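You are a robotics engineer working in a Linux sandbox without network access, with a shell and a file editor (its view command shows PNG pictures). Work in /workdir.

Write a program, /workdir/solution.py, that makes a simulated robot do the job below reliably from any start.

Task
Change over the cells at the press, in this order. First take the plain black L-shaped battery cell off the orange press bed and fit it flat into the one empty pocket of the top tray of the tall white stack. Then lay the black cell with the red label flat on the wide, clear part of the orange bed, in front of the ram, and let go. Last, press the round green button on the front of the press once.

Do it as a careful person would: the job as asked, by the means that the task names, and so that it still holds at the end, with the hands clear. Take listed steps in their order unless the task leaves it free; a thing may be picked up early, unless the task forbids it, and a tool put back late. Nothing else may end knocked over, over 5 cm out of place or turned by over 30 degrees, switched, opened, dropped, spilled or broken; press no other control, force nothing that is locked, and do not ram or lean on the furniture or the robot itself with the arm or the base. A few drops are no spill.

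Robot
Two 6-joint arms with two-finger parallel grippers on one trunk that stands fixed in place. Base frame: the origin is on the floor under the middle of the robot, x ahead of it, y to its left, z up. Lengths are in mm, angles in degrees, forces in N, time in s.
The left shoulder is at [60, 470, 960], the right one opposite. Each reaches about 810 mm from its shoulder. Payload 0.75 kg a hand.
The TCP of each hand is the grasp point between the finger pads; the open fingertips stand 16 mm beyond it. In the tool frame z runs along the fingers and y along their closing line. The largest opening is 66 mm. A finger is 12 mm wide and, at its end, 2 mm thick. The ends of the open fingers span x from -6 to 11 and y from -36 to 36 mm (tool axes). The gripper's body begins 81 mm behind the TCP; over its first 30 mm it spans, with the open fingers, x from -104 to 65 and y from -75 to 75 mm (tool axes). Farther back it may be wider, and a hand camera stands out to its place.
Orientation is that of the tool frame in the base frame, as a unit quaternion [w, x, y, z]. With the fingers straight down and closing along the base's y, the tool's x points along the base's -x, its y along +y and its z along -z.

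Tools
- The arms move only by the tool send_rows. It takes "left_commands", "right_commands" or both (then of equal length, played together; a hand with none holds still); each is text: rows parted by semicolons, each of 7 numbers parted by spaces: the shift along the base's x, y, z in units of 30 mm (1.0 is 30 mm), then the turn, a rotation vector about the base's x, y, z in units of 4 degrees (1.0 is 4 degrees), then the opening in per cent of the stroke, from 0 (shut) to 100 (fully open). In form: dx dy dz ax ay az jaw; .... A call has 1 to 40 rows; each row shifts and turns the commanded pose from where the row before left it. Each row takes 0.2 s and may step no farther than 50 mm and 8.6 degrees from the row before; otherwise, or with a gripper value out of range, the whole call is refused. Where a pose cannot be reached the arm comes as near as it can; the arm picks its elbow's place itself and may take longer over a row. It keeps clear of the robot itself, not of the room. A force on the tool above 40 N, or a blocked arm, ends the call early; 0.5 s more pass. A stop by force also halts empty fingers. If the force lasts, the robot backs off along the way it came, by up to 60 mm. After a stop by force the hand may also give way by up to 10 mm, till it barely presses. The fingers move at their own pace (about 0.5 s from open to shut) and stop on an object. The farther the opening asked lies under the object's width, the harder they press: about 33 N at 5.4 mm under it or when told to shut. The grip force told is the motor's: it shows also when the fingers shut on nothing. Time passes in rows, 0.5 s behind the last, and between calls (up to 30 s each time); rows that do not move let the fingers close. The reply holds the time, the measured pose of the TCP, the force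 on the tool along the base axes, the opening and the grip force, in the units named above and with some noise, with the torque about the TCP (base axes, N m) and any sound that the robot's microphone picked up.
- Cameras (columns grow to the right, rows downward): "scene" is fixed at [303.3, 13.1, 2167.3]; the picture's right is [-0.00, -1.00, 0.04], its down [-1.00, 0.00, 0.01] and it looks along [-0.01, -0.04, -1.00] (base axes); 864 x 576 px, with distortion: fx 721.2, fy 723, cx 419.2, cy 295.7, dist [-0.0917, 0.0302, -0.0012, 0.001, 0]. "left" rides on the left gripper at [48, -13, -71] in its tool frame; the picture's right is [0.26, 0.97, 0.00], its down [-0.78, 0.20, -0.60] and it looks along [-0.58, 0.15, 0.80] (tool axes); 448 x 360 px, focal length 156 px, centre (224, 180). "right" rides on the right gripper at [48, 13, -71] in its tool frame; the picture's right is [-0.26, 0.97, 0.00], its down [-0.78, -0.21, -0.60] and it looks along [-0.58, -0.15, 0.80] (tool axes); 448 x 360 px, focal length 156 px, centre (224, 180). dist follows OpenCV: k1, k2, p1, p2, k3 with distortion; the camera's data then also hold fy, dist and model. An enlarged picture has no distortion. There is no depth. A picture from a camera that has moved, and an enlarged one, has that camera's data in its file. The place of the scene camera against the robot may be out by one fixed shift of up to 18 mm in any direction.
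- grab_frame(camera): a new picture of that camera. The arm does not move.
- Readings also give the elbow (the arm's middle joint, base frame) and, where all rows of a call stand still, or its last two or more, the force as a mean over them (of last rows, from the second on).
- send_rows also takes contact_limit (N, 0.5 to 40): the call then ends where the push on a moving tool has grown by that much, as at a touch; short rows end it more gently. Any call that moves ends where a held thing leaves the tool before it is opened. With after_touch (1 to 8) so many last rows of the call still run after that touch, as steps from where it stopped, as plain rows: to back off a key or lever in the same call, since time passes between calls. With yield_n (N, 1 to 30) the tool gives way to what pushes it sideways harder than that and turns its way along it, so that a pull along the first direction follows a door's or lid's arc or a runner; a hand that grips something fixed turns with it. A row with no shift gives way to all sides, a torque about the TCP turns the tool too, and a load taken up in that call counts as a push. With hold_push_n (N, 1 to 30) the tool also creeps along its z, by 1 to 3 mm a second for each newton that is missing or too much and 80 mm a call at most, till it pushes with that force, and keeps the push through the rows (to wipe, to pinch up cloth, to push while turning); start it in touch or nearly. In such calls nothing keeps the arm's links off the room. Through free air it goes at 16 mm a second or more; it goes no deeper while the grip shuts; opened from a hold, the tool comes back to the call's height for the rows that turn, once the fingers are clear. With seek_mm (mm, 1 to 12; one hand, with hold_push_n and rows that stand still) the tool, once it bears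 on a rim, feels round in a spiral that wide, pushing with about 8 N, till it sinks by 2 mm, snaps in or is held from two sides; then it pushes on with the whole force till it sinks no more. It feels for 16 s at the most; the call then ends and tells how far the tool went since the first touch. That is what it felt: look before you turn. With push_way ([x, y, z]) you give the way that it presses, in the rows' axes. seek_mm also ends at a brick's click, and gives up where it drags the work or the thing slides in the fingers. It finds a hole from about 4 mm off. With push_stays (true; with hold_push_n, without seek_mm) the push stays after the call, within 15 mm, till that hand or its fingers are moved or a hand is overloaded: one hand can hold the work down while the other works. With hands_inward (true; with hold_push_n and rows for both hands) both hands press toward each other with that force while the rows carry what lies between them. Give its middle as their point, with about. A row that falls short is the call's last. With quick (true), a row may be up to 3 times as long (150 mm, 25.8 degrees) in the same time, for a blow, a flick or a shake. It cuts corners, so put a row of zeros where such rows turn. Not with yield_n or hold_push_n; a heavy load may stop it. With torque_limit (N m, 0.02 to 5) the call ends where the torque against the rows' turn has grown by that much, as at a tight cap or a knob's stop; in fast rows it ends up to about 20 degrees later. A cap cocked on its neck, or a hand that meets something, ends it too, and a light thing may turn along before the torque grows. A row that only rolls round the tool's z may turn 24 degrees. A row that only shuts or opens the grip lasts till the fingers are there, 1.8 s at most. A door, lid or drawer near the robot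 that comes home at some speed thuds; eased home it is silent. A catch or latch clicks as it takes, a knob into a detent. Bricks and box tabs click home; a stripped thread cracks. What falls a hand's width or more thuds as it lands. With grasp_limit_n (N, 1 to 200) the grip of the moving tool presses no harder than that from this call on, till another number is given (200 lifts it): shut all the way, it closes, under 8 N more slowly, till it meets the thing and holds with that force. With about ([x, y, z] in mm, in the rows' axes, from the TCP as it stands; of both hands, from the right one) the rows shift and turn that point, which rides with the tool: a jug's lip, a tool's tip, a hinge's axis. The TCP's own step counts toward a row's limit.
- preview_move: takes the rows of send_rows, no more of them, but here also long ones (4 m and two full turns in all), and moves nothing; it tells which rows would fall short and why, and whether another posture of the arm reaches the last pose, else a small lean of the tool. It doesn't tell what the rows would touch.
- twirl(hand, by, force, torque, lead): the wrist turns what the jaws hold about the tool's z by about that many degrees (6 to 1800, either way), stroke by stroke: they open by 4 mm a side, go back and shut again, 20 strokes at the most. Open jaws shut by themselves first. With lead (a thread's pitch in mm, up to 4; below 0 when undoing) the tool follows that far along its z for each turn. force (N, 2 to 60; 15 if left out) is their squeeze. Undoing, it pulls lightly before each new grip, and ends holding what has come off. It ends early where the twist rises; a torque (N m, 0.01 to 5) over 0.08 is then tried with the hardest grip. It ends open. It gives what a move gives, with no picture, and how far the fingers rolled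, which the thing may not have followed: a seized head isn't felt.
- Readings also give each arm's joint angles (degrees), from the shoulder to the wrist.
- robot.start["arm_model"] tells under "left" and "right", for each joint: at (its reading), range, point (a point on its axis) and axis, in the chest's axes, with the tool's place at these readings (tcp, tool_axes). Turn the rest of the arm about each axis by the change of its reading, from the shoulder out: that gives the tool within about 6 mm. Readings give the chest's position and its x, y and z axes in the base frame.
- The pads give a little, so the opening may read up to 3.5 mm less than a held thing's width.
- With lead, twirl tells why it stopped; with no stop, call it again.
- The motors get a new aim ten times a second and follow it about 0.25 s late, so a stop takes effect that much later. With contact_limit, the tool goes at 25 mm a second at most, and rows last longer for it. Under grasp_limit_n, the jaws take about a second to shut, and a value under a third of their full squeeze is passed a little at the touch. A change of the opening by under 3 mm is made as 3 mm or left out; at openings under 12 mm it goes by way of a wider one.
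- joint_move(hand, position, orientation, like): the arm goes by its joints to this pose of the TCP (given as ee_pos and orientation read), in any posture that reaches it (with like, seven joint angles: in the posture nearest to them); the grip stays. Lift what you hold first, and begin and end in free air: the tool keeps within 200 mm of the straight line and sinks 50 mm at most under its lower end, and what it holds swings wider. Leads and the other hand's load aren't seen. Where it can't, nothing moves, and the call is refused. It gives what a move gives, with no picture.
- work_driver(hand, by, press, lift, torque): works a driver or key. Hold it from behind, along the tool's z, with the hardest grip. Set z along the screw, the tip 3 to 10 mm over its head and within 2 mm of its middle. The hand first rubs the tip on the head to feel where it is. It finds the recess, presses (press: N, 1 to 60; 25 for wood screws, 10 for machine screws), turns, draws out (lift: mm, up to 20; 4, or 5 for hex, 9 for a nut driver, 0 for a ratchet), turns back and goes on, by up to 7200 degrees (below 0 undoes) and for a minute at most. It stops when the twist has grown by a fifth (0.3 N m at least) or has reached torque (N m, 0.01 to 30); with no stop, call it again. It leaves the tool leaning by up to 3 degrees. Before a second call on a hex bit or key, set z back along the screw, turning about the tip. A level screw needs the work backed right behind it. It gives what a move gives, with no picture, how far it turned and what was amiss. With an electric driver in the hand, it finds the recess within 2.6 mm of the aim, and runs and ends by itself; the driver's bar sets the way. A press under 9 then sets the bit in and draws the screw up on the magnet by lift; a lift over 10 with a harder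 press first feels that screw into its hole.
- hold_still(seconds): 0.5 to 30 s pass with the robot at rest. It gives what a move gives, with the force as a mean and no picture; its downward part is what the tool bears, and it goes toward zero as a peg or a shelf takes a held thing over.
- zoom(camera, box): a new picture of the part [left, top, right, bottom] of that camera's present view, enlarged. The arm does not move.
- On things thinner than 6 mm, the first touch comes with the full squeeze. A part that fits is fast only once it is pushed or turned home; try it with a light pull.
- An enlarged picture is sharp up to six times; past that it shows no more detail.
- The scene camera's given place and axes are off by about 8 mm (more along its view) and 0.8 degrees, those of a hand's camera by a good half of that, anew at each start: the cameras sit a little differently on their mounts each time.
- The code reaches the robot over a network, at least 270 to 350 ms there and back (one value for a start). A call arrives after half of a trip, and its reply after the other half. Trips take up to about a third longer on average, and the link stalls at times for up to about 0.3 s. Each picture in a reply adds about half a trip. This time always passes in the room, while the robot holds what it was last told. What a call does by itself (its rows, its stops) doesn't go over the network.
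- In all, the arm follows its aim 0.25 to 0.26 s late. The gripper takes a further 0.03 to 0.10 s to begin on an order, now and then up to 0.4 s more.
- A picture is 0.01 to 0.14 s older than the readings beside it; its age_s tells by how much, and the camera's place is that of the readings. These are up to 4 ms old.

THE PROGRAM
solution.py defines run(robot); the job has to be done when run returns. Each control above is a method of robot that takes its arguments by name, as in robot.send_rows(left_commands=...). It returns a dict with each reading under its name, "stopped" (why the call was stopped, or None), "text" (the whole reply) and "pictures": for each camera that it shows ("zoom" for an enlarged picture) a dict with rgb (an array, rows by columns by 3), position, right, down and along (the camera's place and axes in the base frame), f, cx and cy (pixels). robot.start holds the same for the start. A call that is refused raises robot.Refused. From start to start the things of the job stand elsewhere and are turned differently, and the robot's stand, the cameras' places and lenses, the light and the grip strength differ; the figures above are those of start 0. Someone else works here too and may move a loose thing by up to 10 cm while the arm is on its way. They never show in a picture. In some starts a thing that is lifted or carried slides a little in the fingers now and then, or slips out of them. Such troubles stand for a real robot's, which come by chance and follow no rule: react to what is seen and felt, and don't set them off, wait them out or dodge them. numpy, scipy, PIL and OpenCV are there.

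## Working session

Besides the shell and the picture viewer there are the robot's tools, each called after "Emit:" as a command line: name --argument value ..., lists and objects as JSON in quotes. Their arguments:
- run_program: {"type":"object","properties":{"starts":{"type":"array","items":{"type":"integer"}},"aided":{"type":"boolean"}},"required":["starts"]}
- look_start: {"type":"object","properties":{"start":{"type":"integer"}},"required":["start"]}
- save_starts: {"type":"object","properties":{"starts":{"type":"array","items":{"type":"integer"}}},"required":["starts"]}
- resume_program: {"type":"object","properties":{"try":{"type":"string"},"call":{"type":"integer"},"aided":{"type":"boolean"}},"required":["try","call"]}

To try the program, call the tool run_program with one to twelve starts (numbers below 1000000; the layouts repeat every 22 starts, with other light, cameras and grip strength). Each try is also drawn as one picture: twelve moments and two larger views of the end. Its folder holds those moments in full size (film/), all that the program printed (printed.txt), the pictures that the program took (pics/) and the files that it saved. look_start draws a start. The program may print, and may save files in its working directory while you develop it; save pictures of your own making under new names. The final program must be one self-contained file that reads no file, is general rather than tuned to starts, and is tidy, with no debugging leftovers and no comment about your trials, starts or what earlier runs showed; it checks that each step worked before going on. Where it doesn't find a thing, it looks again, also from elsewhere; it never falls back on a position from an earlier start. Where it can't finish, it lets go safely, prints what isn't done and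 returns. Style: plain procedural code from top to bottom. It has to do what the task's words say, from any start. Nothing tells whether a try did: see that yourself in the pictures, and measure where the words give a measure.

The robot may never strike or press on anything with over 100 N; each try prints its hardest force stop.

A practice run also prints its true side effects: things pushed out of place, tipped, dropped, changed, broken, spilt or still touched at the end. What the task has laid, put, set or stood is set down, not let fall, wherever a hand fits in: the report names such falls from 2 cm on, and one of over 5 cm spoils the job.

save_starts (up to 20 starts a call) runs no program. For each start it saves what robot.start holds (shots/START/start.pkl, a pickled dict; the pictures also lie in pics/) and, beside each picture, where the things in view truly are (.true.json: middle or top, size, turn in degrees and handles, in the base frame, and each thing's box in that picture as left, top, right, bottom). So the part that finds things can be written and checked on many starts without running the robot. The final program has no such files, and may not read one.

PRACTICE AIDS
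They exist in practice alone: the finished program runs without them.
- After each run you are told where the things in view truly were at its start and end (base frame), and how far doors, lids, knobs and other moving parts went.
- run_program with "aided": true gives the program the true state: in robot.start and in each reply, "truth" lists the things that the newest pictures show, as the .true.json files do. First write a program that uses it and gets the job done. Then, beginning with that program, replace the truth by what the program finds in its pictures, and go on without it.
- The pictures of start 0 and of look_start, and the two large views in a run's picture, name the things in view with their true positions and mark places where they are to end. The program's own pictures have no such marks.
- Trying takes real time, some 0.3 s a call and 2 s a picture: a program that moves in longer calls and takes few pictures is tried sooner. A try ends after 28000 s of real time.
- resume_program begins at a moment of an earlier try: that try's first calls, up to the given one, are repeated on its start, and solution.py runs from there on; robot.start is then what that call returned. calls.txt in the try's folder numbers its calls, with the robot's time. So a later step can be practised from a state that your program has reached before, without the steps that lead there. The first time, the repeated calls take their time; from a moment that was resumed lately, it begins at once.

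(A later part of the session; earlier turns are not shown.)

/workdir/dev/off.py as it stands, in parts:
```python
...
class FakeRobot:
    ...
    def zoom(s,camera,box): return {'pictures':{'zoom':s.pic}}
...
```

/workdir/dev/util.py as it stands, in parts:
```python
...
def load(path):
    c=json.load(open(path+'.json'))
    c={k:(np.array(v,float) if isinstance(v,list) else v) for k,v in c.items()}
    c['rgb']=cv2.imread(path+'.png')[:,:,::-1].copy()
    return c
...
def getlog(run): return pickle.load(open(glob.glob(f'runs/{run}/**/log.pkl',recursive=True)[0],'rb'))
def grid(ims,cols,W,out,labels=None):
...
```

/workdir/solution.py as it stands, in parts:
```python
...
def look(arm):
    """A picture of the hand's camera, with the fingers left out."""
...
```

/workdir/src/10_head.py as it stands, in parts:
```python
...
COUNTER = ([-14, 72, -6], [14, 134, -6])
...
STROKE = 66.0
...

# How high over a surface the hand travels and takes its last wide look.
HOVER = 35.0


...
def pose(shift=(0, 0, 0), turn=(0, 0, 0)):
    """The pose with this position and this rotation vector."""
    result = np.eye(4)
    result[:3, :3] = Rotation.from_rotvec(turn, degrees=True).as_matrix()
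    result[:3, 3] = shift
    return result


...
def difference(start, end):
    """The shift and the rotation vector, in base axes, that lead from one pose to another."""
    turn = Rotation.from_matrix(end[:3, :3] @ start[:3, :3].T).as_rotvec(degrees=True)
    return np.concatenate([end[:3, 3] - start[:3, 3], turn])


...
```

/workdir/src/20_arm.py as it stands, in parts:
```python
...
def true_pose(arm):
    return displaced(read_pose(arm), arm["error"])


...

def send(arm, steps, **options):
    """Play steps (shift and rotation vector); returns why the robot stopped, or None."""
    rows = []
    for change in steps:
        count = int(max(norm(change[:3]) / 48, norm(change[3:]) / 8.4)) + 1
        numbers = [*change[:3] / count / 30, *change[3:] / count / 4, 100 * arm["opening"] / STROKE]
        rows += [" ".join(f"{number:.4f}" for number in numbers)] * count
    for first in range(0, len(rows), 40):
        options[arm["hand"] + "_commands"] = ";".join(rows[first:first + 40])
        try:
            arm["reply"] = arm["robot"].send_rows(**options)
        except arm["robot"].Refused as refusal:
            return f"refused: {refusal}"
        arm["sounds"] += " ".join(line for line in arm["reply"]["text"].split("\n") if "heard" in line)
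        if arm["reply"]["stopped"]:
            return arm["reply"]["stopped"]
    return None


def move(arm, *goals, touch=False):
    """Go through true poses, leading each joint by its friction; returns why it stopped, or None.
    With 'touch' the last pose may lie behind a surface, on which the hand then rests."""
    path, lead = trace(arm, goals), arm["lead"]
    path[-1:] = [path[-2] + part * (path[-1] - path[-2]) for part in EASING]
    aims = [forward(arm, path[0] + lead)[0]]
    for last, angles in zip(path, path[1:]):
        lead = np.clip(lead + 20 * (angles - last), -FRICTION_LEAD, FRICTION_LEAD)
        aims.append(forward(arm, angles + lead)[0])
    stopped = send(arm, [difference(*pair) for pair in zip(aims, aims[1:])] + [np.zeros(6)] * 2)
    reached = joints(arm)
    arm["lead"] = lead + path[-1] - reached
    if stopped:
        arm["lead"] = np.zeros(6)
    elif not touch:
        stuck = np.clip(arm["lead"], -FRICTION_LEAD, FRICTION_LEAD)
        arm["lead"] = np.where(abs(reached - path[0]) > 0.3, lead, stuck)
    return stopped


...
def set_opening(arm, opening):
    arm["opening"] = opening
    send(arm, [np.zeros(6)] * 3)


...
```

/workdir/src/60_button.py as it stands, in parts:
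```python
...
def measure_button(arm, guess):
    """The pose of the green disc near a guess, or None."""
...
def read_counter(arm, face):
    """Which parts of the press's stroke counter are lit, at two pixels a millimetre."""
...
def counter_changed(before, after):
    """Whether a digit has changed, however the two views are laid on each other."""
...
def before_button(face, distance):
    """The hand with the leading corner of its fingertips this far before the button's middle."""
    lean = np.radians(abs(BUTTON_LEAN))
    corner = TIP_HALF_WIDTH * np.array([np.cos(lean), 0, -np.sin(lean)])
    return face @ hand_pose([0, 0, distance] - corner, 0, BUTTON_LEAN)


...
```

```bash
cd /workdir; cat src/40_find.py
```

```text
# ---------------------------------------------------------------- finding things

def work_area(ground, yaw=0):
    return pose([*WORK_MIDDLE, LEVEL[ground]], [0, 0, yaw])


def view_pose(arm, point, distance, lean=15):
    """The hand at a distance from a point, pointing at it from the shoulder's side."""
    return within_reach(arm, hand_pose(point, bearing(arm, point), lean) @ pose([0, 0, -distance]))


def survey(arm, find, *details):
    """Seek a thing with the scene camera and, failing that, with the hand's from above."""
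    park(arm)
    for across in (None, None, 300, 0, -150):
        if across is None:
            found = find(look_down(arm["robot"]), *details)
        else:
            move(arm, view_pose(arm, [WORK_MIDDLE[0], across * arm["side"], LEVEL["bed"]], 230))
            found = find(look(arm), *details)
        if found is not None:
            return found
    return None


def find_bed(picture):
    """The press bed as a ground: its name, its pose and what it looks like."""
    shapes = [(BED, 1, -1)]
    found, score = search(picture, "bed", shapes, work_area("bed"), WORK_REACH, 40)
    if score < 0.45:
        return None
    return {"name": "bed", "pose": found, "reach": 170, "slack": 3.0, "shapes": shapes,
            "colour": "any", "edges": outline(BED, -BED_THICK, 0)}


def match_tray(picture, place, reach):
    """The tray with five cells and an empty pocket, as a ground, with the score of the match."""
    trays = []
    for empty, pocket in enumerate(POCKETS):
        filled = np.delete(POCKETS, empty, axis=0)
        shapes = [(CELL + other[:2], -1, 1) for other in filled] + [(CELL + pocket[:2], 2, 0)]
        found, score = search(picture, "tray", shapes, place, reach, 5)
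        trays.append({"name": "tray", "pose": found, "reach": 160, "slack": 1.2, "shapes": shapes,
                      "edges": outline(CELL, *CELL_RIMS, filled), "filled": filled, "pocket": pocket,
                      "score": score})
    return max(trays, key=lambda tray: tray["score"])


def find_tray(picture):
    cell, _ = search(picture, "tray", [(CELL, -1, 1)], work_area("tray"), WORK_REACH, 180)
    tray = match_tray(picture, work_area("tray", heading(cell)), WORK_REACH)
    return tray if tray["score"] > 0.4 else None


def has_label(picture, cell):
    places = pixels(picture, apply(inv(picture["eye"]) @ cell, LABEL))
    red, green, blue = sample(picture["rgb"].astype(np.float32), places[None])[0].T
    return np.mean(red > 1.35 * np.maximum(green, blue) + 15) > 0.15


def search_cell(picture, ground, place, reach, turn):
    return search(picture, ground.get("colour", ground["name"]), [(CELL, -1, 1)], place, reach, turn)


def match_cell(picture, ground, labelled):
    """The best match of a loose cell, with or without the label, on a ground."""
    picture = dict(picture)
    for pocket in ground.get("filled", []):
        hide(picture, apply(ground["pose"], CELL_HULL + pocket), 0)
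    for _ in range(4):
        rough, score = search_cell(picture, ground, ground["pose"], ground["reach"], 180)
        if score < 0.35:
            break
        cell = measure_cell(picture, ground, rough, [6, 6, 6, 4, 4, 4])
        if cell is not None and has_label(picture, cell) == labelled:
            return cell, score
        hide(picture, apply(rough, CELL_HULL), 0)
    return None, 0.0


def find_cell(picture, grounds, labelled):
    """The ground on which the loose cell lies, and its rough pose."""
    matches = [(*match_cell(picture, ground, labelled), ground) for ground in grounds]
    cell, score, ground = max(matches, key=lambda match: match[1])
    return None if cell is None else (ground, cell)


def fix(arm, picture, ground, anew=False):
    """Correct the hand's error by where the bed or the tray shows in its picture."""
    if "edges" not in ground:
        return True
    name, edges = ground["name"], ground["edges"]
    image = contrast(picture, name) * (-1 if name == "bed" else 1)
    fits = []
    for doubt in ([4, 4, 4, 2, 2, 2], [8, 8, 5, 3, 3, 3], [15, 15, 8, 3, 3, 3]):
        fits.append(fit(picture, image, edges, ground["pose"], doubt))
        if fits[-1][1] > 0.7:
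            break
    if anew:
        guess, _ = search(picture, name, ground["shapes"], ground["pose"], 70, 10)
        fits += [fit(picture, image, edges, guess @ pose(turn=tilt), [10, 10, 10, 4, 4, 4])
                 for tilt in ([0, 0, 0], [4, 0, 0], [-4, 0, 0], [0, 4, 0], [0, -4, 0])]
    seen, share, count = max(fits, key=lambda result: result[2])
    if share < 0.5 or count < (40 if anew else 25):
        return False
    arm["error"] = difference(read_pose(arm), ground["pose"] @ inv(seen) @ true_pose(arm))
    ground[arm["hand"]] = arm["error"]
    picture["eye"] = true_pose(arm) @ arm["mount"]
    return True


def recall(arm, ground):
    """Take up the hand's error that was last measured over a ground."""
    arm["error"] = ground.get(arm["hand"], arm["error"])


def measure_cell(picture, ground, guess, doubt):
    """The exact pose of a cell that shows against a ground near the guess, or None."""
    edges = outline(CELL, *CELL_RIMS)
    cell, share, count = fit(picture, contrast(picture, ground["name"]), edges, guess, doubt)
    if share > 0.7 and count > 25:
        return cell
    cell, share, count = fit(picture, unlikeness(picture, guess), edges, guess, doubt)
    return cell if share > 0.7 and count > 25 else None


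def calibrate_camera(arm, ground, spot):
    """Find where the camera sits on the hand from its view of the fingers over a bright spot."""
    for distance in (45, 35, 60):
        travel(arm, view_pose(arm, spot, distance) @ pose([distance / 2 + 10, 0, 0]))
        edges = finger_edges(reading(arm, "grip_width"))
        around = [[x, y, z] for x, z in ((22, 16), (-22, -18)) for y in (-55, 55)]
        picture = take(arm["robot"], arm["hand"], apply(inv(arm["mount"]), around))
        picture["eye"] = arm["mount"]
        fingers, share, count = fit(picture, contrast(picture, ground["name"]), edges,
                                    np.eye(4), [5, 5, 5, 0.5, 0.5, 0.5])
        if share > 0.6:
            arm["error"] = ground[arm["hand"]] = difference(read_pose(arm), true_pose(arm) @ fingers)
            arm["mount"], arm["calibrated"] = inv(fingers) @ arm["mount"], True
            return


def visit_bed(arm, bed):
    """Look at the bed from above and measure the hand's place by it."""
    for distance in (130, 170, 100):
        travel(arm, view_pose(arm, apply(bed["pose"], CLEAR_SPOT / 2), distance))
        if fix(arm, look(arm), bed, anew=True):
            return True
    return False


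def visit_tray(arm, rough):
    """Look at the tray from above: which pocket is empty, and where the hand is over it."""
    for distance in (200, 240, 160):
        travel(arm, view_pose(arm, rough["pose"][:3, 3], distance, lean=5))
        picture = look(arm)
        tray = match_tray(picture, rough["pose"], 160)
        pitch = [np.ptp(POCKETS[:, 0]), np.ptp(POCKETS[:, 1]) / 2, 1]
        rows = np.round(apply(inv(rough["pose"]), tray["pose"][:3, 3]) / pitch)
        tray["pose"] = rough["pose"] @ pose(rows * pitch)
        if fix(arm, picture, tray, anew=True):
            check = match_tray(picture, tray["pose"], 6)
            if check["score"] > 0.6 and (check["pocket"] == tray["pocket"]).all():
                return tray
    return None
```

```bash
cd /workdir; cat src/50_do.py src/60_button.py src/70_run.py
```

```text
# ---------------------------------------------------------------- moving a cell

def track_cell(picture, ground, guess):
    """The exact pose of a loose cell that still lies at or near the guess, or None."""
    cell = measure_cell(picture, ground, guess, [4, 4, 3, 2, 2, 2])
    if cell is None:
        rough, _ = search_cell(picture, ground, guess, 22, 10)
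        cell = measure_cell(picture, ground, rough, [6, 6, 6, 4, 4, 4])
    return cell


def locate(arm, grounds, labelled, ground, guess):
    """Find the loose cell: at the guess, then near it, then anywhere.
    Returns its ground, its exact pose and the picture that shows it."""
    if guess is not None:
        picture = look(arm)
        cell = track_cell(picture, ground, guess) if fix(arm, picture, ground) else None
        if cell is not None:
            return ground, cell, picture
    for _ in range(3):
        if guess is None:
            ground, guess = survey(arm, find_cell, grounds, labelled) or (None, None)
        if guess is None:
            break
        recall(arm, ground)
        for distance in (110, 150):
            travel(arm, view_pose(arm, guess[:3, 3], distance))
            picture = look(arm)
            if fix(arm, picture, ground, anew=True):
                cell, _ = match_cell(picture, ground, labelled)
                if cell is not None:
                    return ground, cell, picture
        guess = None
    return None, None, None


def plan_grip(arm, cell, targets, picture, ground, failed):
    """Choose how to hold the cell across its long arm, so that the hand has reach and room at
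    both ends and the fingertips come down on free ground. Returns the cost, the hand's pose in
    the cell's frame, the opening to come down with, the target and the choice made."""
    free, plans = ground_map(picture, ground["name"]), []
    for flip in (0, 180):
        for lean in (0, 8, -8, 15, -15, 22, 28, -22):
            lift = TIP_HALF_WIDTH * abs(np.sin(np.radians(lean)))
            grip = hand_pose(GRIP_POINT + [0, 0, lift], flip, lean)
            arrival, target = min((strain(arm, posture(arm, raised(place, 10) @ grip)) + rank, rank)
                                  for rank, place in enumerate(targets))
            for aside in (0, -4.5, 4.5, -9, 9):
                opening = min(STROKE, GRIP_WIDTH + 12 + 2 * abs(aside))
                tips = GRIP_POINT + [[x, aside + y * (opening / 2 + 1), 0] for x in (-5, 0, 5) for y in (-1, 1)]
                places = pixels(picture, apply(inv(picture["eye"]) @ cell, tips))
                blocked = np.mean(sample(free, places[None], outside=0.0) < -0.5)
                start = pose([0, aside, 0]) @ grip
                cost = (strain(arm, posture(arm, raised(cell, 10) @ start)) + arrival + 20 * blocked
                        + ((lean - 5) / 15) ** 2 + abs(aside) / 9 + 6 * failed.count((flip, lean, aside)))
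                plans.append((cost, start, opening, targets[target], (flip, lean, aside)))
    return min(plans, key=lambda plan: plan[0])


def pick(arm, cell, grip, opening, ground):
    """Bring the fingertips down on the ground beside the cell, grip it and lift it.
    Returns the cell's pose in the hand, or None with the hand empty and clear."""
    stopped = travel(arm, within_reach(arm, raised(cell @ grip, HOVER)))
    settled, stalled, depth = False, False, 0
    for _ in range(9):
        picture = look(arm)
        fix(arm, picture, ground)
        cell = track_cell(picture, ground, cell)
        if stopped or cell is None:
            break
        along, across, above = apply(inv(cell), true_pose(arm)[:3, 3]) - grip[:3, 3]
        lined_up = abs(along) < 7 and abs(across) < 4
        settled = lined_up and above < (4 if stalled else -0.5)
        if settled:
            break
        depth = min(depth + 2, 7) if lined_up and above < 18 else 0
        arm["opening"], level = opening, read_pose(arm)[2, 3]
        stopped = move(arm, raised(cell @ grip, -depth or 10), touch=depth > 0)
        stalled = depth > 0 and level - read_pose(arm)[2, 3] < 0.5
    if settled:
        move(arm, true_pose(arm))
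        held = inv(true_pose(arm)) @ cell @ pose([0, grip[1, 3] - GRIP_POINT[1], 0])
        set_opening(arm, 0)
        if holding(arm):
            move(arm, within_reach(arm, raised(true_pose(arm), HOVER)))
        if holding(arm):
            return held
    let_go(arm)
    return None


def let_go(arm):
    """Open a little where the hand is, lift it clear and open it fully."""
    if arm["opening"] < GRIP_WIDTH:
        set_opening(arm, GRIP_WIDTH + 4)
    move(arm, raised(true_pose(arm), 12), within_reach(arm, raised(true_pose(arm), HOVER)))
    set_opening(arm, STROKE)


def look_with_cell(arm, ground, held):
    """Measure the hand's pose over the ground; returns the cell's pose in the hand."""
    picture, tool = look(arm), true_pose(arm)
    image, edges = contrast(picture, ground["name"]), outline(CELL, *CELL_RIMS)
    near, far = (fit(picture, image, edges, tool @ held, doubt)
                 for doubt in ([3, 1.5, 0.7, 1, 1.5, 1], [8, 1.5, 2, 1, 6, 1]))
    cell, share, count = far if far[1] > near[1] + 0.25 else near
    if share > 0.55 and count > 25:
        held = inv(tool) @ cell
    hide(picture, apply(tool @ held, CELL_HULL), 1.5)
    fix(arm, picture, ground)
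    return held


def put(arm, held, target, ground):
    """Carry the cell over the target, line it up, set it down and let go.
    Returns False if it left the fingers before that."""
    recall(arm, ground)
    travel(arm, within_reach(arm, raised(target, HOVER) @ inv(held)))
    stalled = False
    for step in range(12):
        if not holding(arm):
            break
        held = look_with_cell(arm, ground, held)
        miss = difference(target, true_pose(arm) @ held)
        off = max(norm(miss[:2]), norm(miss[3:5]) / 2.5, abs(miss[5])) / ground["slack"] / (1 + step / 8)
        if miss[2] < (4.5 if stalled else 2.5) and off < 2:
            break
        down, level = (miss[2] < 18 and off < 1) or step > 9, read_pose(arm)[2, 3]
        move(arm, raised(target, -1.5 if down else 12) @ inv(held), touch=down)
        stalled = down and level - read_pose(arm)[2, 3] < 0.5
    kept = holding(arm)
    let_go(arm)
    return kept


def lies_in_pocket(cell, pocket):
    corners = apply(inv(pocket) @ cell, np.c_[CELL, 0 * CELL[:, 0]])
    return abs(corners[:, :2] - CELL).max() < 5.5 and corners[:, 2].max() < 2.2


def lies_on_bed(cell, spot):
    corners = apply(inv(spot) @ cell, np.c_[CELL, 0 * CELL[:, 0]])
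    return abs(corners[:, :2]).max() < CLEAR_REACH and corners[:, 2].max() < 4


def transfer(arm, labelled, grounds, goal, targets, lies_right):
    """Move a cell to one of the targets on the goal's ground, until it is seen to lie right."""
    ground, cell, failed = None, None, []
    for tries_left in range(12, -1, -1):
        ground, cell, picture = locate(arm, grounds, labelled, ground, cell)
        if cell is None:
            return False
        if ground is goal and lies_right(cell, targets[0]):
            return True
        cost, grip, opening, target, choice = plan_grip(arm, cell, targets, picture, ground, failed)
        if cost > 60 or not tries_left:
            return False
        held = pick(arm, cell, grip, opening, ground)
        if held is None:
            failed.append(choice)
        else:
            ground, cell = (goal, target) if put(arm, held, target, goal) else (None, None)


# ---------------------------------------------------------------- the button

def look_at(arm, points):
    """An enlarged picture of the hand's camera round points in the room."""
    eye = true_pose(arm) @ arm["mount"]
    picture = take(arm["robot"], arm["hand"], apply(inv(eye), points))
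    picture["eye"] = eye
    return picture


def measure_button(arm, guess):
    """The pose of the green disc near a guess, or None."""
    picture = look_at(arm, apply(guess, [[x, y, 0] for x in (-42, 42) for y in (-42, 42)]))
    outward = np.array([[np.cos(angle), np.sin(angle), 0] for angle in np.radians(range(0, 360, 8))])
    rim = BUTTON_RADIUS * outward
    rough, score = search(picture, "button", [(rim[:, :2], 1, -1)], guess, 30, 0)
    rough[:3, :3] = guess[:3, :3]
    edges = rim, rim, np.cross([0, 0, 1], outward), outward
    face, share, _ = fit(picture, -contrast(picture, "button"), edges, rough, [3, 3, 3, 0.3, 0.3, 0.1])
    return face if score > 0.4 and share > 0.6 else None


def read_counter(arm, face):
    """Which parts of the press's stroke counter are lit, at two pixels a millimetre."""
    move(arm, before_button(face, 35))
    low, high = COUNTER
    x, y = np.meshgrid(np.arange(low[0], high[0], 0.5), np.arange(low[1], high[1], 0.5), indexing="ij")
    points = apply(face, np.dstack([x, y, 0 * x + low[2]]))
    picture = look_at(arm, points.reshape(-1, 3))
    red = sample(picture["rgb"], pixels(picture, apply(inv(picture["eye"]), points)))[..., 0]
    return (red > max(120, 0.75 * np.percentile(red, 98))).astype(np.uint8)


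def counter_changed(before, after):
    """Whether a digit has changed, however the two views are laid on each other."""
    def unmatched(first, second):
        return int(np.sum(first > cv2.dilate(second, np.ones((3, 3), np.uint8))))

    shifted = [np.roll(after, (x, y), (0, 1)) for x in range(-6, 7) for y in range(-8, 9)]
    least = min(unmatched(before, other) + unmatched(other, before) for other in shifted)
    return min(before.sum(), after.sum()) > 100 and least > 15


def before_button(face, distance):
    """The hand with the leading corner of its fingertips this far before the button's middle."""
    lean = np.radians(abs(BUTTON_LEAN))
    corner = TIP_HALF_WIDTH * np.array([np.cos(lean), 0, -np.sin(lean)])
    return face @ hand_pose([0, 0, distance] - corner, 0, BUTTON_LEAN)


def face_button(arm, face):
    """Line the open fingers up before the button; returns its pose, or None."""
    for step in range(6):
        move(arm, before_button(face, 12))
        face = measure_button(arm, face)
        if face is None or norm(difference(true_pose(arm), before_button(face, 12))[:3]) < 1.5 + step / 2:
            break
    return face


def press_button(arm, bed):
    """Press the green button, and a second time only if the press neither clicked nor counted."""
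    expected = bed["pose"] @ pose(BUTTON, [0, -90, 0])
    travel(arm, before_button(expected, 70))
    for distance in (35, 50, 25):
        move(arm, before_button(expected, distance))
        face = measure_button(arm, expected)
        if face is not None:
            break
    done = False
    for depth in (6, 9, 12):
        count = None if face is None else read_counter(arm, face)
        face = None if face is None else face_button(arm, face)
        if face is None:
            break
        set_opening(arm, 0)
        arm["sounds"] = ""
        move(arm, before_button(face, -depth), touch=True)
        move(arm, before_button(face, 20))
        set_opening(arm, STROKE)
        done = counter_changed(count, read_counter(arm, face)) or "click" in arm["sounds"]
        if done:
            break
    move(arm, before_button(expected, 70))
    return done


# ---------------------------------------------------------------- the job

def change_over(left, right, obstacles):
    """Do the three steps in their order; returns what is not done, or None."""
    park(left)
    park(right)
    bed = survey(left, find_bed)
    if not bed:
        return "the press bed was not found; nothing was moved"
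    obstacles += [(bed["pose"], *box) for box in PRESS_BOXES]
    tray = survey(left, find_tray)
    tray = tray and visit_tray(left, tray)
    if not tray:
        return "the empty pocket was not found; nothing was moved"
    obstacles.append((tray["pose"], *STACK_BOX))
    bench = {"name": "bench", "pose": work_area("bench"), "reach": WORK_REACH}

    pocket = tray["pose"] @ pose(tray["pocket"])
    calibrate_camera(left, tray, pocket[:3, 3])
    if not transfer(left, False, [bed, tray, bench], tray, [pocket], lies_in_pocket):
        return "the plain cell is not in its pocket, the red-label cell not laid, the button not pressed"
    park(left)

    spot = bed["pose"] @ pose(CLEAR_SPOT)
    spots = [yawed(spot, yaw) for yaw in (-90, 0, 180, 90)]
    if visit_bed(right, bed):
        calibrate_camera(right, bed, spot[:3, 3])
    if not transfer(right, True, [bench, bed], bed, spots, lies_on_bed):
        return "the red-label cell does not lie on the bed, the button is not pressed"

    if not press_button(right, bed):
        return "the press did not answer to the green button"
    return None


def run(robot):
    obstacles = []
    left, right = make_arm(robot, "left", obstacles), make_arm(robot, "right", obstacles)
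    missing = change_over(left, right, obstacles)
    park(left)
    park(right)
    print(f"Not done: {missing}." if missing else "Done.")
```

```bash
cd /workdir; cat dev/x5.py; cat dev/wrap.py; cat dev/hy.py; cat dev/sum.py; cat dev/t24.py; ls runs | tail -30
```

```text
def _shot(arm, tag):
    p = arm['robot'].zoom(camera='right', box=[280, 80, 448, 215])['pictures']['zoom']['rgb']
    _SHOTS.append((tag, p))
_SHOTS = []
def _swing(arm, mm):
    a = joints(arm) + arm['lead']; b = a.copy()
    rate = forward(arm, a)[1][0, 0]
    b[0] += mm / rate
    send(arm, [difference(forward(arm, a)[0], forward(arm, b)[0]), np.zeros(6)])
    arm['lead'] = b - joints(arm)
_old_face_button = face_button
def face_button(arm, face):
    face = _old_face_button(arm, face)
    rng = np.random.default_rng(1)
    set_opening(arm, 0)
    for variant in _VARIANTS:
        for k in range(_N):
            f = face @ pose([*(rng.uniform(-2, 2, 2) * (k > 0)), 0])
            if k or variant != _VARIANTS[0]:
                move(arm, before_button(f, 35)); move(arm, before_button(f, 12))
            if variant.startswith('creep'): _PACE[0] = 1.2
            move(arm, before_button(f, -6), touch=True)
            _PACE[0] = 48
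            if variant == 'creep':
                _PACE[0] = 1.2; move(arm, before_button(f, 5)); _PACE[0] = 48; move(arm, before_button(f, 20))
            if variant == 'out':
                _PACE[0] = 0.6; move(arm, before_button(f, 5)); _PACE[0] = 48; move(arm, before_button(f, 20))
            if variant == 'fast':
                global EASING
                old, EASING = EASING, (1.0,); move(arm, before_button(f, 17)); EASING = old
            if variant == 'now': move(arm, before_button(f, 20))
            if variant == 'swing': _swing(arm, -14); move(arm, before_button(f, 20))
            if variant == 'slow': move(arm, true_pose(arm)); move(arm, before_button(f, 6)); move(arm, before_button(f, 20))
            _shot(arm, variant + str(k))
    _pk.dump(_SHOTS, open('shots.pkl', 'wb'))
    return None

_PACE = [48]
_old_send = send
def send(arm, steps, **k):
    out = []
    for c in steps:
        n = int(norm(c[:3]) / _PACE[0]) + 1
        out += [c / n] * n
    return _old_send(arm, out, **k)
# ---- development wrapper: records all calls and traces the steps
import pickle as _pk, time as _tm, traceback as _tb
np.set_printoptions(precision=1, suppress=True, linewidth=200)
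_LOG = []; _OUT = []
def _say(*a):
    _OUT.append(' '.join(str(x) for x in a))
class _Rec:
    def __init__(s, r): s.r = r; s.start = r.start; s.Refused = r.Refused
    def __getattr__(s, n):
        def f(**k):
            out = getattr(s.r, n)(**k)
            _LOG.append((n, k, out))
            if out.get('stopped'): _say('  STOP', len(_LOG), out['stopped'])
            for l in out.get('text', '').split('\n'):
                if 'sound' in l.lower() or 'heard' in l.lower(): _say('  SOUND', len(_LOG), l[:200])
            return out
        return f
def _p(f):
    if f is None: return None
    return np.r_[f[:3, 3], heading(f), np.degrees(f[:2, 2]) * np.sign(f[2, 2])]
def _hook(name, show):
    old = globals()[name]
    def f(*a, **k):
        out = old(*a, **k)
        try: _say('%3d %s' % (len(_LOG), name + ('@%.0f' % a[0]['reply']['clock'] if name in ('move', 'set_opening') else '')), show(out, *a, **k))
        except Exception as e: _say(name, 'hook failed', repr(e))
        return out
    globals()[name] = f
_FITS = []
_fit = fit
def fit(picture, image, edges, guess, doubt):
    out = _fit(picture, image, edges, guess, doubt)
    _FITS.append((len(_LOG), dict(picture), edges, guess, out)); return out
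_lf = lambda: '%.2f/%d' % _FITS[-1][4][1:]
_hook('find_bed', lambda o, p: o and _p(o['pose']))
_hook('match_tray', lambda o, *a: (_p(o['pose']), o['pocket'][:2], round(o['score'], 2)))
_hook('match_cell', lambda o, p, g, *a: (g['name'], _p(o[0]), round(o[1], 2)))
_hook('fix', lambda o, arm, p, g, anew=False: (g['name'], o, arm['error'], 'edges' in g and '%.2f/%d' % max((f[4][1:] for f in _FITS[-(6 if anew else 1):]), key=lambda r: r[1])))
_hook('measure_cell', lambda o, *a: (_p(o), _lf()))
_hook('calibrate_camera', lambda o, arm, *a: (arm['calibrated'], arm['mount'][:3, 3], _lf()))
_hook('plan_grip', lambda o, *a: (round(o[0], 1), o[2], _p(o[3]), o[4]))
_hook('move', lambda o, arm, *g, touch=False: (arm['hand'][0] + 'T' * bool(touch), _p(g[-1] @ pose(TIP)), 'miss', difference(g[-1], true_pose(arm)), 'w', float(reading(arm, 'grip_width')), 'e%d' % reading(arm, 'joint angles')[3], 'F', reading(arm, 'contact_force').round()))
_hook('set_opening', lambda o, arm, w: (w, float(reading(arm, 'grip_width')), float(reading(arm, 'gripper_force'))))
_hook('pick', lambda o, *a: o is not None)
_hook('put', lambda o, *a: o)
_hook('lies_in_pocket', lambda o, c, p: (bool(o), _p(inv(p) @ c)))
_hook('lies_on_bed', lambda o, c, p: (bool(o), _p(inv(p) @ c)))
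_hook('measure_button', lambda o, arm, g: (o is not None and (inv(g) @ o)[:3, 3], _lf()))
_hook('counter_changed', lambda o, a, b: (bool(o), int(a.sum()), int(b.sum())))
_hook('press_button', lambda o, *a: o)
_run = run
def run(robot):
    t = _tm.process_time()
    try: _run(_Rec(robot))
    except Exception: _say(_tb.format_exc()); print(_tb.format_exc()[-900:])
    finally:
        _say('cpu', _tm.process_time() - t)
        if type(robot).__name__ != 'Replay':
            _pk.dump((robot.start, _LOG), open('log.pkl', 'wb'))
            open('trace.txt', 'w').write('\n'.join(_OUT).replace('array(', '').replace('np.float64', '').replace('np.True_', 'True').replace(',', '').replace("'", '').replace('(', '').replace(')', '').replace('   ', ' ').replace('  ', ' ') + '\n')
# ---- development: replays a logged try up to a call, then goes on live
class _Hybrid:
    def __init__(s, r, run, n):
        s.r, s.n, s.k, s.Refused = r, n, 0, r.Refused
        s.start, s.log = _pk.load(open(f'/workdir/runs/{run}/log.pkl', 'rb'))
    def __getattr__(s, name):
        def f(**k):
            s.k += 1
            if s.k <= s.n:
                assert s.log[s.k - 1][0] == name, (s.k, name)
                return s.log[s.k - 1][2]
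            return getattr(s.r, name)(**k)
        return f
_run2 = run
def run(robot):
    _run2(_Hybrid(robot, _RUN, _CALL))
import sys,glob,re
for d in sorted(glob.glob(f'/workdir/runs/{sys.argv[1]}_*'),key=lambda s:int(s.split('start')[-1])):
    try: L=open(d+'/trace.txt').read().split('\n')
    except Exception: print(d,'no trace'); continue
    ev=[]
    for l in L:
        w=l.split()
        if len(w)<2: continue
        if w[0]=='STOP': ev.append('STOP%s:%s'%(w[1],'slip' if 'left the tool' in l else re.sub(r'.*hand:? ','',l)[:48]))
        elif w[0]=='SOUND': ev.append('snd%s:%s'%(w[1],' '.join(w[3:])))
        elif w[1]=='plan_grip': ev.append('plan%s(%s;%s)'%(w[0],w[2],','.join(w[-3:])))
        elif w[1] in('pick','put','lies_in_pocket','lies_on_bed','press_button','counter_changed'):
            if 'True' not in w[2] or w[1].startswith('lies'): ev.append('%s%s=%s'%(w[1],w[0],' '.join(w[2:6]).replace('np.','')))
        elif w[1]=='calibrate_camera' and (w[2]!='True' or float(w[-1].split('/')[0])<.7): ev.append('cal'+w[2]+w[-1])
        elif w[1]=='fix' and w[3]=='False': ev.append('nofix'+w[0])
        elif 'Traceback' in l: ev.append('CRASH')
    print(d.split('/')[-1],open(d+'/printed.txt').read().strip()[-60:],'::',' '.join(ev))
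# counter views before and after the press
from util import *
import sys,re
ims=[];lab=[]
for d in sorted(sum([glob.glob(f'runs/{r}_*') for r in sys.argv[1:]],[]),key=lambda s:int(s.split('start')[-1])):
    s,log=pickle.load(open(d+'/log.pkl','rb'))
    T=open(d+'/trace.txt').read()
    m=re.findall(r'(\d+) measure_button',T)
    if not m: continue
    first=[l[2]['pictures']['zoom']['rgb'] for l in log[int(m[0]):] if l[0]=='zoom']
    a,b=[np.ascontiguousarray(z[::-1,::-1][70:290]) for z in (first[0],first[-1])]
    ims.append(np.vstack([a,b])); lab.append(d.split('start')[-1])
grid(ims,min(len(ims),12) if len(ims)<13 else 8,130,'v/a.png',lab)
013_start6
013_start7
013_start9
014_start10
015_start10
015_start7
015_start9
016_start10
017_start5
018_start5
019_start10
019_start11
019_start13
019_start14
019_start15
019_start16
020_start15
021_start10
022_start17
022_start18
022_start19
022_start20
022_start21
022_start22
022_start23
022_start29
023_start11
024_start11
025_start11
026_start11
```

```bash
cd /workdir; cat dev/util.py dev/strip2.py; cat runs/022_start21/trace.txt | tail -32 | cut -c1-190
```

```text
import cv2,json,numpy as np
from scipy.spatial.transform import Rotation as Rot
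def load(path):
    c=json.load(open(path+'.json'))
    c={k:(np.array(v,float) if isinstance(v,list) else v) for k,v in c.items()}
    c['rgb']=cv2.imread(path+'.png')[:,:,::-1].copy()
    return c
def proj(c,P):
    d=np.asarray(P,float)-c['position']
    x,y,z=d@c['right'],d@c['down'],d@c['along']
    x=x/z;y=y/z
    if 'dist' in c:
        k1,k2,p1,p2,k3=c['dist']; r=x*x+y*y; g=1+k1*r+k2*r*r+k3*r**3
        x,y=x*g+2*p1*x*y+p2*(r+2*x*x),y*g+p1*(r+2*y*y)+2*p2*x*y
    return np.stack([c['cx']+c['f']*x,c['cy']+c.get('fy',c['f'])*y],-1)
def rect(c,ctr,yaw,hx,hy,s,grid=10):
    # image right = local x, up = local y
    u=np.arange(-hx,hx,1/s);v=np.arange(hy,-hy,-1/s)
    U,V=np.meshgrid(u,v);a=np.radians(yaw)
    P=np.stack([ctr[0]+U*np.cos(a)-V*np.sin(a),ctr[1]+U*np.sin(a)+V*np.cos(a),0*U+ctr[2]],-1)
    m=(proj(c,P)-.5).astype(np.float32)
    im=cv2.remap(c['rgb'][:,:,::-1],m[...,0],m[...,1],cv2.INTER_CUBIC)
    return im
def ticks(im,hx,hy,s,grid=10):
    im=im.copy()
    for x in range(-int(hx//grid)*grid,int(hx)+1,grid):
        px=int((x+hx)*s); cv2.putText(im,str(x),(px-8,12),0,.35,(0,0,255),1)
        for y in range(-int(hy//grid)*grid,int(hy)+1,grid):
            py=int((hy-y)*s); cv2.circle(im,(px,py),1,(0,0,255),-1)
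    for y in range(-int(hy//grid)*grid,int(hy)+1,grid):
        cv2.putText(im,str(y),(0,int((hy-y)*s)+4),0,.35,(0,0,255),1)
    return im
import pickle,glob
def getlog(run): return pickle.load(open(glob.glob(f'runs/{run}/**/log.pkl',recursive=True)[0],'rb'))
def grid(ims,cols,W,out,labels=None):
    o=[]
    for k,im in enumerate(ims):
        s=W/im.shape[1]
        im=cv2.resize(np.ascontiguousarray(im[:,:,::-1]),(W,int(im.shape[0]*s)),interpolation=cv2.INTER_AREA if s<1 else cv2.INTER_CUBIC)
        cv2.putText(im,str(labels[k] if labels else k),(3,14),0,.5,(0,255,255),1); o.append(im)
    H=max(i.shape[0] for i in o)
    o=[cv2.copyMakeBorder(i,0,H-i.shape[0],0,0,cv2.BORDER_CONSTANT) for i in o]
    while len(o)%cols:o.append(np.zeros_like(o[0]))
    cv2.imwrite(out,np.vstack([np.hstack(o[k:k+cols]) for k in range(0,len(o),cols)]))
import sys; sys.path.insert(0,'dev')
from util import *
S=sum([pickle.load(open(glob.glob(f'runs/{r}_*/shots.pkl')[0],'rb')) for r in sys.argv[1:]],[])
def crop(p):
    p=p[::-1,::-1]; m=(p[...,0]>200)&(p[...,0]>p[...,2].astype(int)+5)&(p[...,0]<p[...,1].astype(int)*3)
    m[:90]=0
    y,x=np.nonzero(m); cy,cx=int(np.median(y)),int(np.median(x))
    q=np.pad(p,((150,150),(150,150),(0,0)))
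    return np.ascontiguousarray(q[cy+150-90:cy+150+50,cx+150-110:cx+150+130])
grid([crop(p) for t,p in S],12,100,'v/a.png',[t for t,p in S])
 59 move@155 r [413.4 25.1 890.8 90.1 -0.2 -22.6] miss [-2.3 -1.2 -6.8 -0.7 0.5 -0.2] w 35.0 e50 F [21. 26. -1.]
 60 fix bed True [ 1.7 -27.4 1. 0. 1.9 -0.9] 1.00/58
 61 move@158 r [413.5 24.7 890.8 90. 0.4 -22.1] miss [-0.1 1.3 6.7 0.5 -0.5 -0.1] w 35.0 e46 F [-18. -23. -3.]
 62 fix bed True [ 1.8 -27.4 0.9 -0. 1.8 -0.7] 1.00/40
 63 move@160 r [413.4 24.8 891.2 90.2 0.4 -22.5] miss [-0.7 -0.7 -3.2 -0.3 -0.1 0.1] w 35.0 e47 F [-4. -4. 2.]
 64 fix bed True [ 1.9 -27.4 0.8 -0. 1.8 -0.9] 1.00/59
 65 move@163 rT [413.3 24.6 878. 90.4 0.7 -22.4] miss [ 0.3 -0. 1.9 0.2 0.1 -0.1] w 35.0 e48 F [3. 4. 6.]
 66 fix bed True [ 1.7 -27.1 1. -0. 1.9 -0.9] 1.00/56
 67 set_opening@165 40.0 40.0 0.1
 68 move@167 r [412.9 24.9 914.3 90.5 1. -22.6] miss [ 2.4 2.7 3.1 0.5 -0.4 0.2] w 40.0 e41 F [-5. -5. -9.]
 69 set_opening@169 66.0 66.0 0.2
 69 put True
 70 fix bed True [ 1.8 -26.6 1.2 -0. 2. -0.5] 0.99/119
 70 measure_cell [426.1 25.1 872.3 -90. -0. -0.7] 1.00/100
 70 lies_on_bed True [-1.1 0.1 -2.7 0. 0.7 -0. ]
 71 move@177 r [292.7 -84. 831.7 -0. -50.6 -0. ] miss [-2.5 -3. 17.2 -1.9 -1. -0.6] w 66.0 e104 F [ -2. -10. 5.]
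 72 move@179 r [327.7 -84. 831.7 -0. -50.6 -0. ] miss [ 0.9 -1.2 -1.2 -0. 0.1 -0.2] w 66.0 e103 F [-3. -9. 6.]
 73 measure_button [1.8 7.2 2.5] 1.00/45
 74 move@182 r [325.2 -76.8 833.5 0. -50.6 -0. ] miss [-0.1 0.7 -0.1 -0.2 0. 0.3] w 66.0 e102 F [ -1. -14. 6.]
 76 move@184 r [348.2 -76.8 833.5 0. -50.6 -0. ] miss [ 0.8 -0.9 0.5 0.2 0. -0.1] w 66.0 e101 F [ -5. -12. 6.]
 77 measure_button [ 0.7 -0.7 0.1] 1.00/45
 78 set_opening@187 0 0.0 21.4
 SOUND 79 heard: click
 79 move@189 rT [366.1 -77.5 834.2 0. -50.6 -0. ] miss [-5. -0.4 -1.3 -0.1 -0.1 0.1] w 0.0 e100 F [-10. -15. 8.]
 80 move@191 r [340.1 -77.5 834.2 0. -50.6 -0. ] miss [-1.5 -1.1 -2.6 -0.6 0. 0.2] w 0.0 e101 F [ 4. 14. -10.]
 81 set_opening@193 66.0 66.0 0.0
 82 move@195 r [325.1 -77.5 834.2 0. -50.6 -0. ] miss [ 0.8 1.1 0.1 -0.1 -0.2 0.4] w 66.0 e102 F [ 4. 14. -10.]
 83 counter_changed True 1280 1285
 84 move@198 r [292.7 -84. 831.7 -0. -50.6 -0. ] miss [ 0.6 -0.2 2. 0.2 -0.1 -0.1] w 66.0 e105 F [ 3. 13. -10.]
 84 press_button True
 85 move@207 r [ 330. -540. 1060. -0. -0. -0.] miss [ 1.4 4.6 4.8 0.8 1. -1.5] w 66.0 e103 F [-10. 2. -8.]
cpu 5.769064998
```

```bash
cd /workdir; cat > dev/t25.py <<'E'
import sys; sys.path.insert(0,'dev')
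from util import *
S=pickle.load(open('runs/026_start11/shots.pkl','rb'))
ims=[S[0][1],S[13][1]]
for r in ('022_start17','022_start19'):
    s,log=getlog(r)
    z=[l[2]['pictures']['zoom']['rgb'] for l in log if l[0]=='zoom']
    ims.append(z[-1])
for r in ('022_start17','022_start19'):
    s,log=getlog(r)
    k=[i for i,l in enumerate(log) if 'click' in l[2].get('text','')][0]
    print(r,k,[ (i,list(log[i][2].get('pictures',{}))) for i in range(k-3,k+4)])
    for i in (k-1,k+1):
        p=log[i][2].get('pictures',{})
        if 'right' in p: ims.append(p['right']['rgb'])
grid(ims,4,330,'v/a.png')
E
python3 dev/t25.py
```

```text
022_start17 75 [(72, []), (73, ['zoom']), (74, []), (75, []), (76, []), (77, []), (78, [])]
022_start19 79 [(76, []), (77, ['zoom']), (78, []), (79, []), (80, []), (81, []), (82, [])]
```

View /workdir/v/a.png

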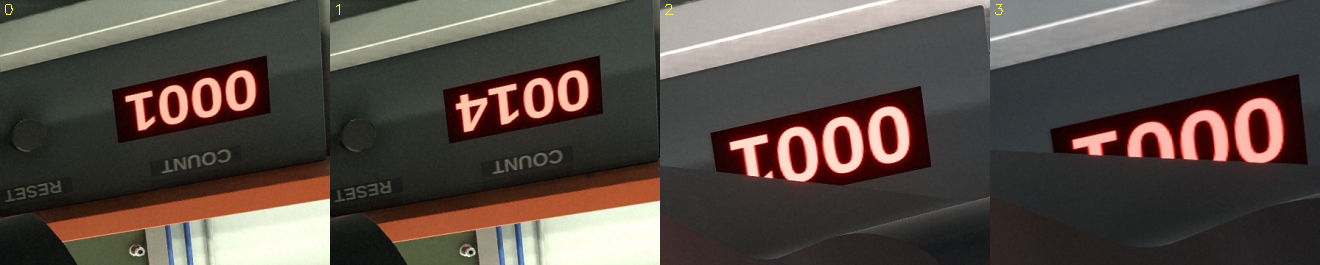

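```bash
cd /workdir; python3 - <<'E'
import re
def sub(f,a,b):
    s=open(f).read(); assert s.count(a)==1,(f,a,s.count(a)); open(f,'w').write(s.replace(a,b))
sub('src/20_arm.py','''def send(arm, steps, **options):
    """Play steps (shift and rotation vector); returns why the robot stopped, or None."""
    rows = []
    for change in steps:
        count = int(max(norm(change[:3]) / 48, norm(change[3:]) / 8.4)) + 1
''','''def send(arm, steps, pace=FULL_PACE):
    """Play steps (shift and rotation vector); returns why the robot stopped, or None."""
    rows = []
    for change in steps:
        count = int(max(norm(change[:3]) / pace, norm(change[3:]) / 8.4)) + 1
''')
sub('src/20_arm.py','''        options[arm["hand"] + "_commands"] = ";".join(rows[first:first + 40])
        try:
            arm["reply"] = arm["robot"].send_rows(**options)
''','''        commands = {arm["hand"] + "_commands": ";".join(rows[first:first + 40])}
        try:
            arm["reply"] = arm["robot"].send_rows(**commands)
''')
sub('src/20_arm.py','def move(arm, *goals, touch=False):','def move(arm, *goals, touch=False, pace=FULL_PACE):')
sub('src/20_arm.py','+ [np.zeros(6)] * 2)','+ [np.zeros(6)] * 2, pace)')
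sub('src/10_head.py','''# How high over a surface the hand travels and takes its last wide look.
HOVER = 35.0
''','''# The longest shift of one row: in free air, onto the button, and off it without a bounce.
FULL_PACE = 48.0
PRESS_PACE = 1.2
RELEASE_PACE = 0.6

# How high over a surface the hand travels, and how far before the button it lines up.
HOVER = 35.0
STANDOFF = 18.0
''')
sub('src/60_button.py','''    move(arm, before_button(face, 35))
    low, high = COUNTER''','''    low, high = COUNTER''')
sub('src/60_button.py','''        move(arm, before_button(face, 12))
        face = measure_button(arm, face)
        if face is None or norm(difference(true_pose(arm), before_button(face, 12))[:3]) < 1.5 + step / 2:
            break
''','''        move(arm, before_button(face, STANDOFF))
        face = measure_button(arm, face)
        if face is None:
            break
        if norm(difference(true_pose(arm), before_button(face, STANDOFF))[:3]) < 1.5 + step / 2:
            break
''')
sub('src/60_button.py','''        count = None if face is None else read_counter(arm, face)
        face = None if face is None else face_button(arm, face)
        if face is None:
            break
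        set_opening(arm, 0)
        arm["sounds"] = ""
        move(arm, before_button(face, -depth), touch=True)
        move(arm, before_button(face, 20))
        set_opening(arm, STROKE)
        done = counter_changed(count, read_counter(arm, face)) or "click" in arm["sounds"]
''','''        face = None if face is None else face_button(arm, face)
        if face is None:
            break
        set_opening(arm, 0)
        count, arm["sounds"] = read_counter(arm, face), ""
        move(arm, before_button(face, -depth), touch=True, pace=PRESS_PACE)
        move(arm, before_button(face, 5), pace=RELEASE_PACE)
        move(arm, before_button(face, STANDOFF))
        done = counter_changed(count, read_counter(arm, face)) or "click" in arm["sounds"]
        set_opening(arm, STROKE)
''')
sub('dev/wrap.py',"lambda o, arm, *g, touch=False:","lambda o, arm, *g, touch=False, **k:")
E
cat > dev/x6.py <<'E'
def _shot(arm, tag):
    p = arm['robot'].zoom(camera='right', box=[280, 80, 448, 215])['pictures']['zoom']['rgb']
    _SHOTS.append((tag, p))
_SHOTS = []
_old_face_button = face_button
def face_button(arm, face):
    face = _old_face_button(arm, face)
    rng = np.random.default_rng(2)
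    set_opening(arm, 0)
    for k in range(24):
        f = face @ pose([*(rng.uniform(-3, 3, 2) * (k > 0)), rng.uniform(-1.5, 1.5)])
        if k:
            move(arm, before_button(f, 35)); move(arm, before_button(f, STANDOFF))
        move(arm, before_button(f, -6), touch=True, pace=PRESS_PACE)
        move(arm, before_button(f, 5), pace=RELEASE_PACE)
        move(arm, before_button(f, STANDOFF))
        _shot(arm, str(k + 1))
    _pk.dump(_SHOTS, open('shots.pkl', 'wb'))
    return None
E
python3 dev/build.py dev/wrap.py; echo "_RUN,_CALL='022_start21',73" >> solution.py; cat dev/x6.py dev/hy.py >> solution.py; sed -n 70,76p runs/022_start21/calls.txt | cut -c1-100
```

```text
70 169.4 s zoom
71 177.0 s send_rows
72 179.3 s send_rows
73 179.6 s zoom
74 181.9 s send_rows
75 182.3 s zoom
76 184.5 s send_rows
```

Emit:
resume_program --try "022_start21" --call 73

```text
start 21: the program ran to its end; ended at 695 s after 148 calls; force stops 0; side effects: none; picture: runs/027_start21/film.png
truly, at the start (base frame, mm): battery cell middle [431.0, 41.0, 877.0], turned -159.0 degrees; top tray middle right pocket top [429.0, 251.0, 860.0], turned -89.0 degrees; red-flagged battery cell middle [390.0, -290.0, 762.0], turned -90.0 degrees; orange press bed top [425.0, 48.0, 875.0], turned -90.0 degrees; green press button middle [368.0, -60.0, 836.0], slid to -0.0 (shut 0.0, open 3.0); battery cell middle [330.0, 249.0, 862.0], turned -89.0 degrees; cell tabs middle [368.0, 219.0, 863.0], turned to 12.7 degrees (shut 0.0, open 20.0); cell tabs middle [416.0, -5.0, 878.0], turned to 18.0 degrees (shut 0.0, open 20.0); press power switch middle [348.0, -70.0, 789.0], turned to 22.0 degrees (shut -22.0, open 22.0); press ram middle [529.0, 0.0, 931.0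], slid to 0.0 (shut 0.0, open 10.0); cell tabs middle [364.0, 343.0, 863.0], turned to 17.4 degrees (shut 0.0, open 20.0); battery cell middle [327.0, 373.0, 862.0], turned -88.0 degrees; cell tray middle [426.0, 313.0, 861.0], turned -89.0 degrees; cell tray middle [426.0, 313.0, 852.0], turned -89.0 degrees; cell tray middle [426.0, 313.0, 842.0], turned -89.0 degrees; cell tray middle [426.0, 313.0, 833.0], turned -89.0 degrees
truly, at the end (base frame, mm): battery cell middle [429.0, 250.0, 862.0], turned -88.0 degrees; top tray middle right pocket top [431.0, 251.0, 860.0], turned -88.0 degrees; red-flagged battery cell middle [425.0, 48.0, 877.0], turned -90.0 degrees; orange press bed top [425.0, 48.0, 875.0], turned -90.0 degrees; green press button middle [368.0, -60.0, 836.0], slid to -0.0 (shut 0.0, open 3.0); battery cell middle [329.0, 372.0, 862.0], turned -88.0 degrees; battery cell middle [427.0, 375.0, 862.0], turned -88.0 degrees; cell tabs middle [366.0, 342.0, 863.0], turned to 17.4 degrees (shut 0.0, open 20.0); cell tabs middle [465.0, 345.0, 863.0], turned to 17.4 degrees (shut 0.0, open 20.0); digital caliper middle [393.0, -389.0, 763.0], turned -167.0 degrees; cell tray middle [428.0, 313.0, 861.0], turned -88.0 degrees; battery cell middle [526.0, 377.0, 862.0], turned -89.0 degrees; caliper thumb wheel middle [439.0, -384.0, 766.0], turned to 38.2 degrees (shut 0.0, open 360.0); cell tray middle [428.0, 313.0, 852.0], turned -88.0 degrees; cell tray middle [427.0, 313.0, 842.0], turned -88.0 degrees; caliper slider middle [484.0, -386.0, 769.0], slid to 4.0 (shut 0.0, open 190.0)
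truly, parts that move: green press button slides from 0 (shut) to 3 (open) mm: -0 at the start, -0 to 3 on the way, -0 at the end; cell tabs turns from 0 (shut) to 20 (open) degrees: 12.7 at the start, 12.7 to 12.7 on the way, 12.7 at the end; cell tabs turns from 0 (shut) to 20 (open) degrees: 18 at the start, 18 to 18 on the way, 18 at the end; press power switch turns from -22 (shut) to 22 (open) degrees: 22 at the start, 22 to 22 on the way, 22 at the end; press ram slides from 0 (shut) to 10 (open) mm: 0 at the start, 0 to 0 on the way, 0 at the end; cell tabs turns from 0 (shut) to 20 (open) degrees: 17.4 at the start, 17.4 to 17.4 on the way, 17.4 at the end; cell tabs turns from 0 (shut) to 20 (open) degrees: 17.4 at the start, 17.4 to 17.4 on the way, 17.4 at the end; caliper thumb wheel turns from 0 (shut) to 360 (open) degrees: 38.2 at the start, 38.2 to 38.2 on the way, 38.2 at the end
Not done: the press did not answer to the green button.
```

```bash
cd /workdir; python3 dev/strip2.py 027; grep -c click runs/027_start21/trace.txt
```

```text
24
```

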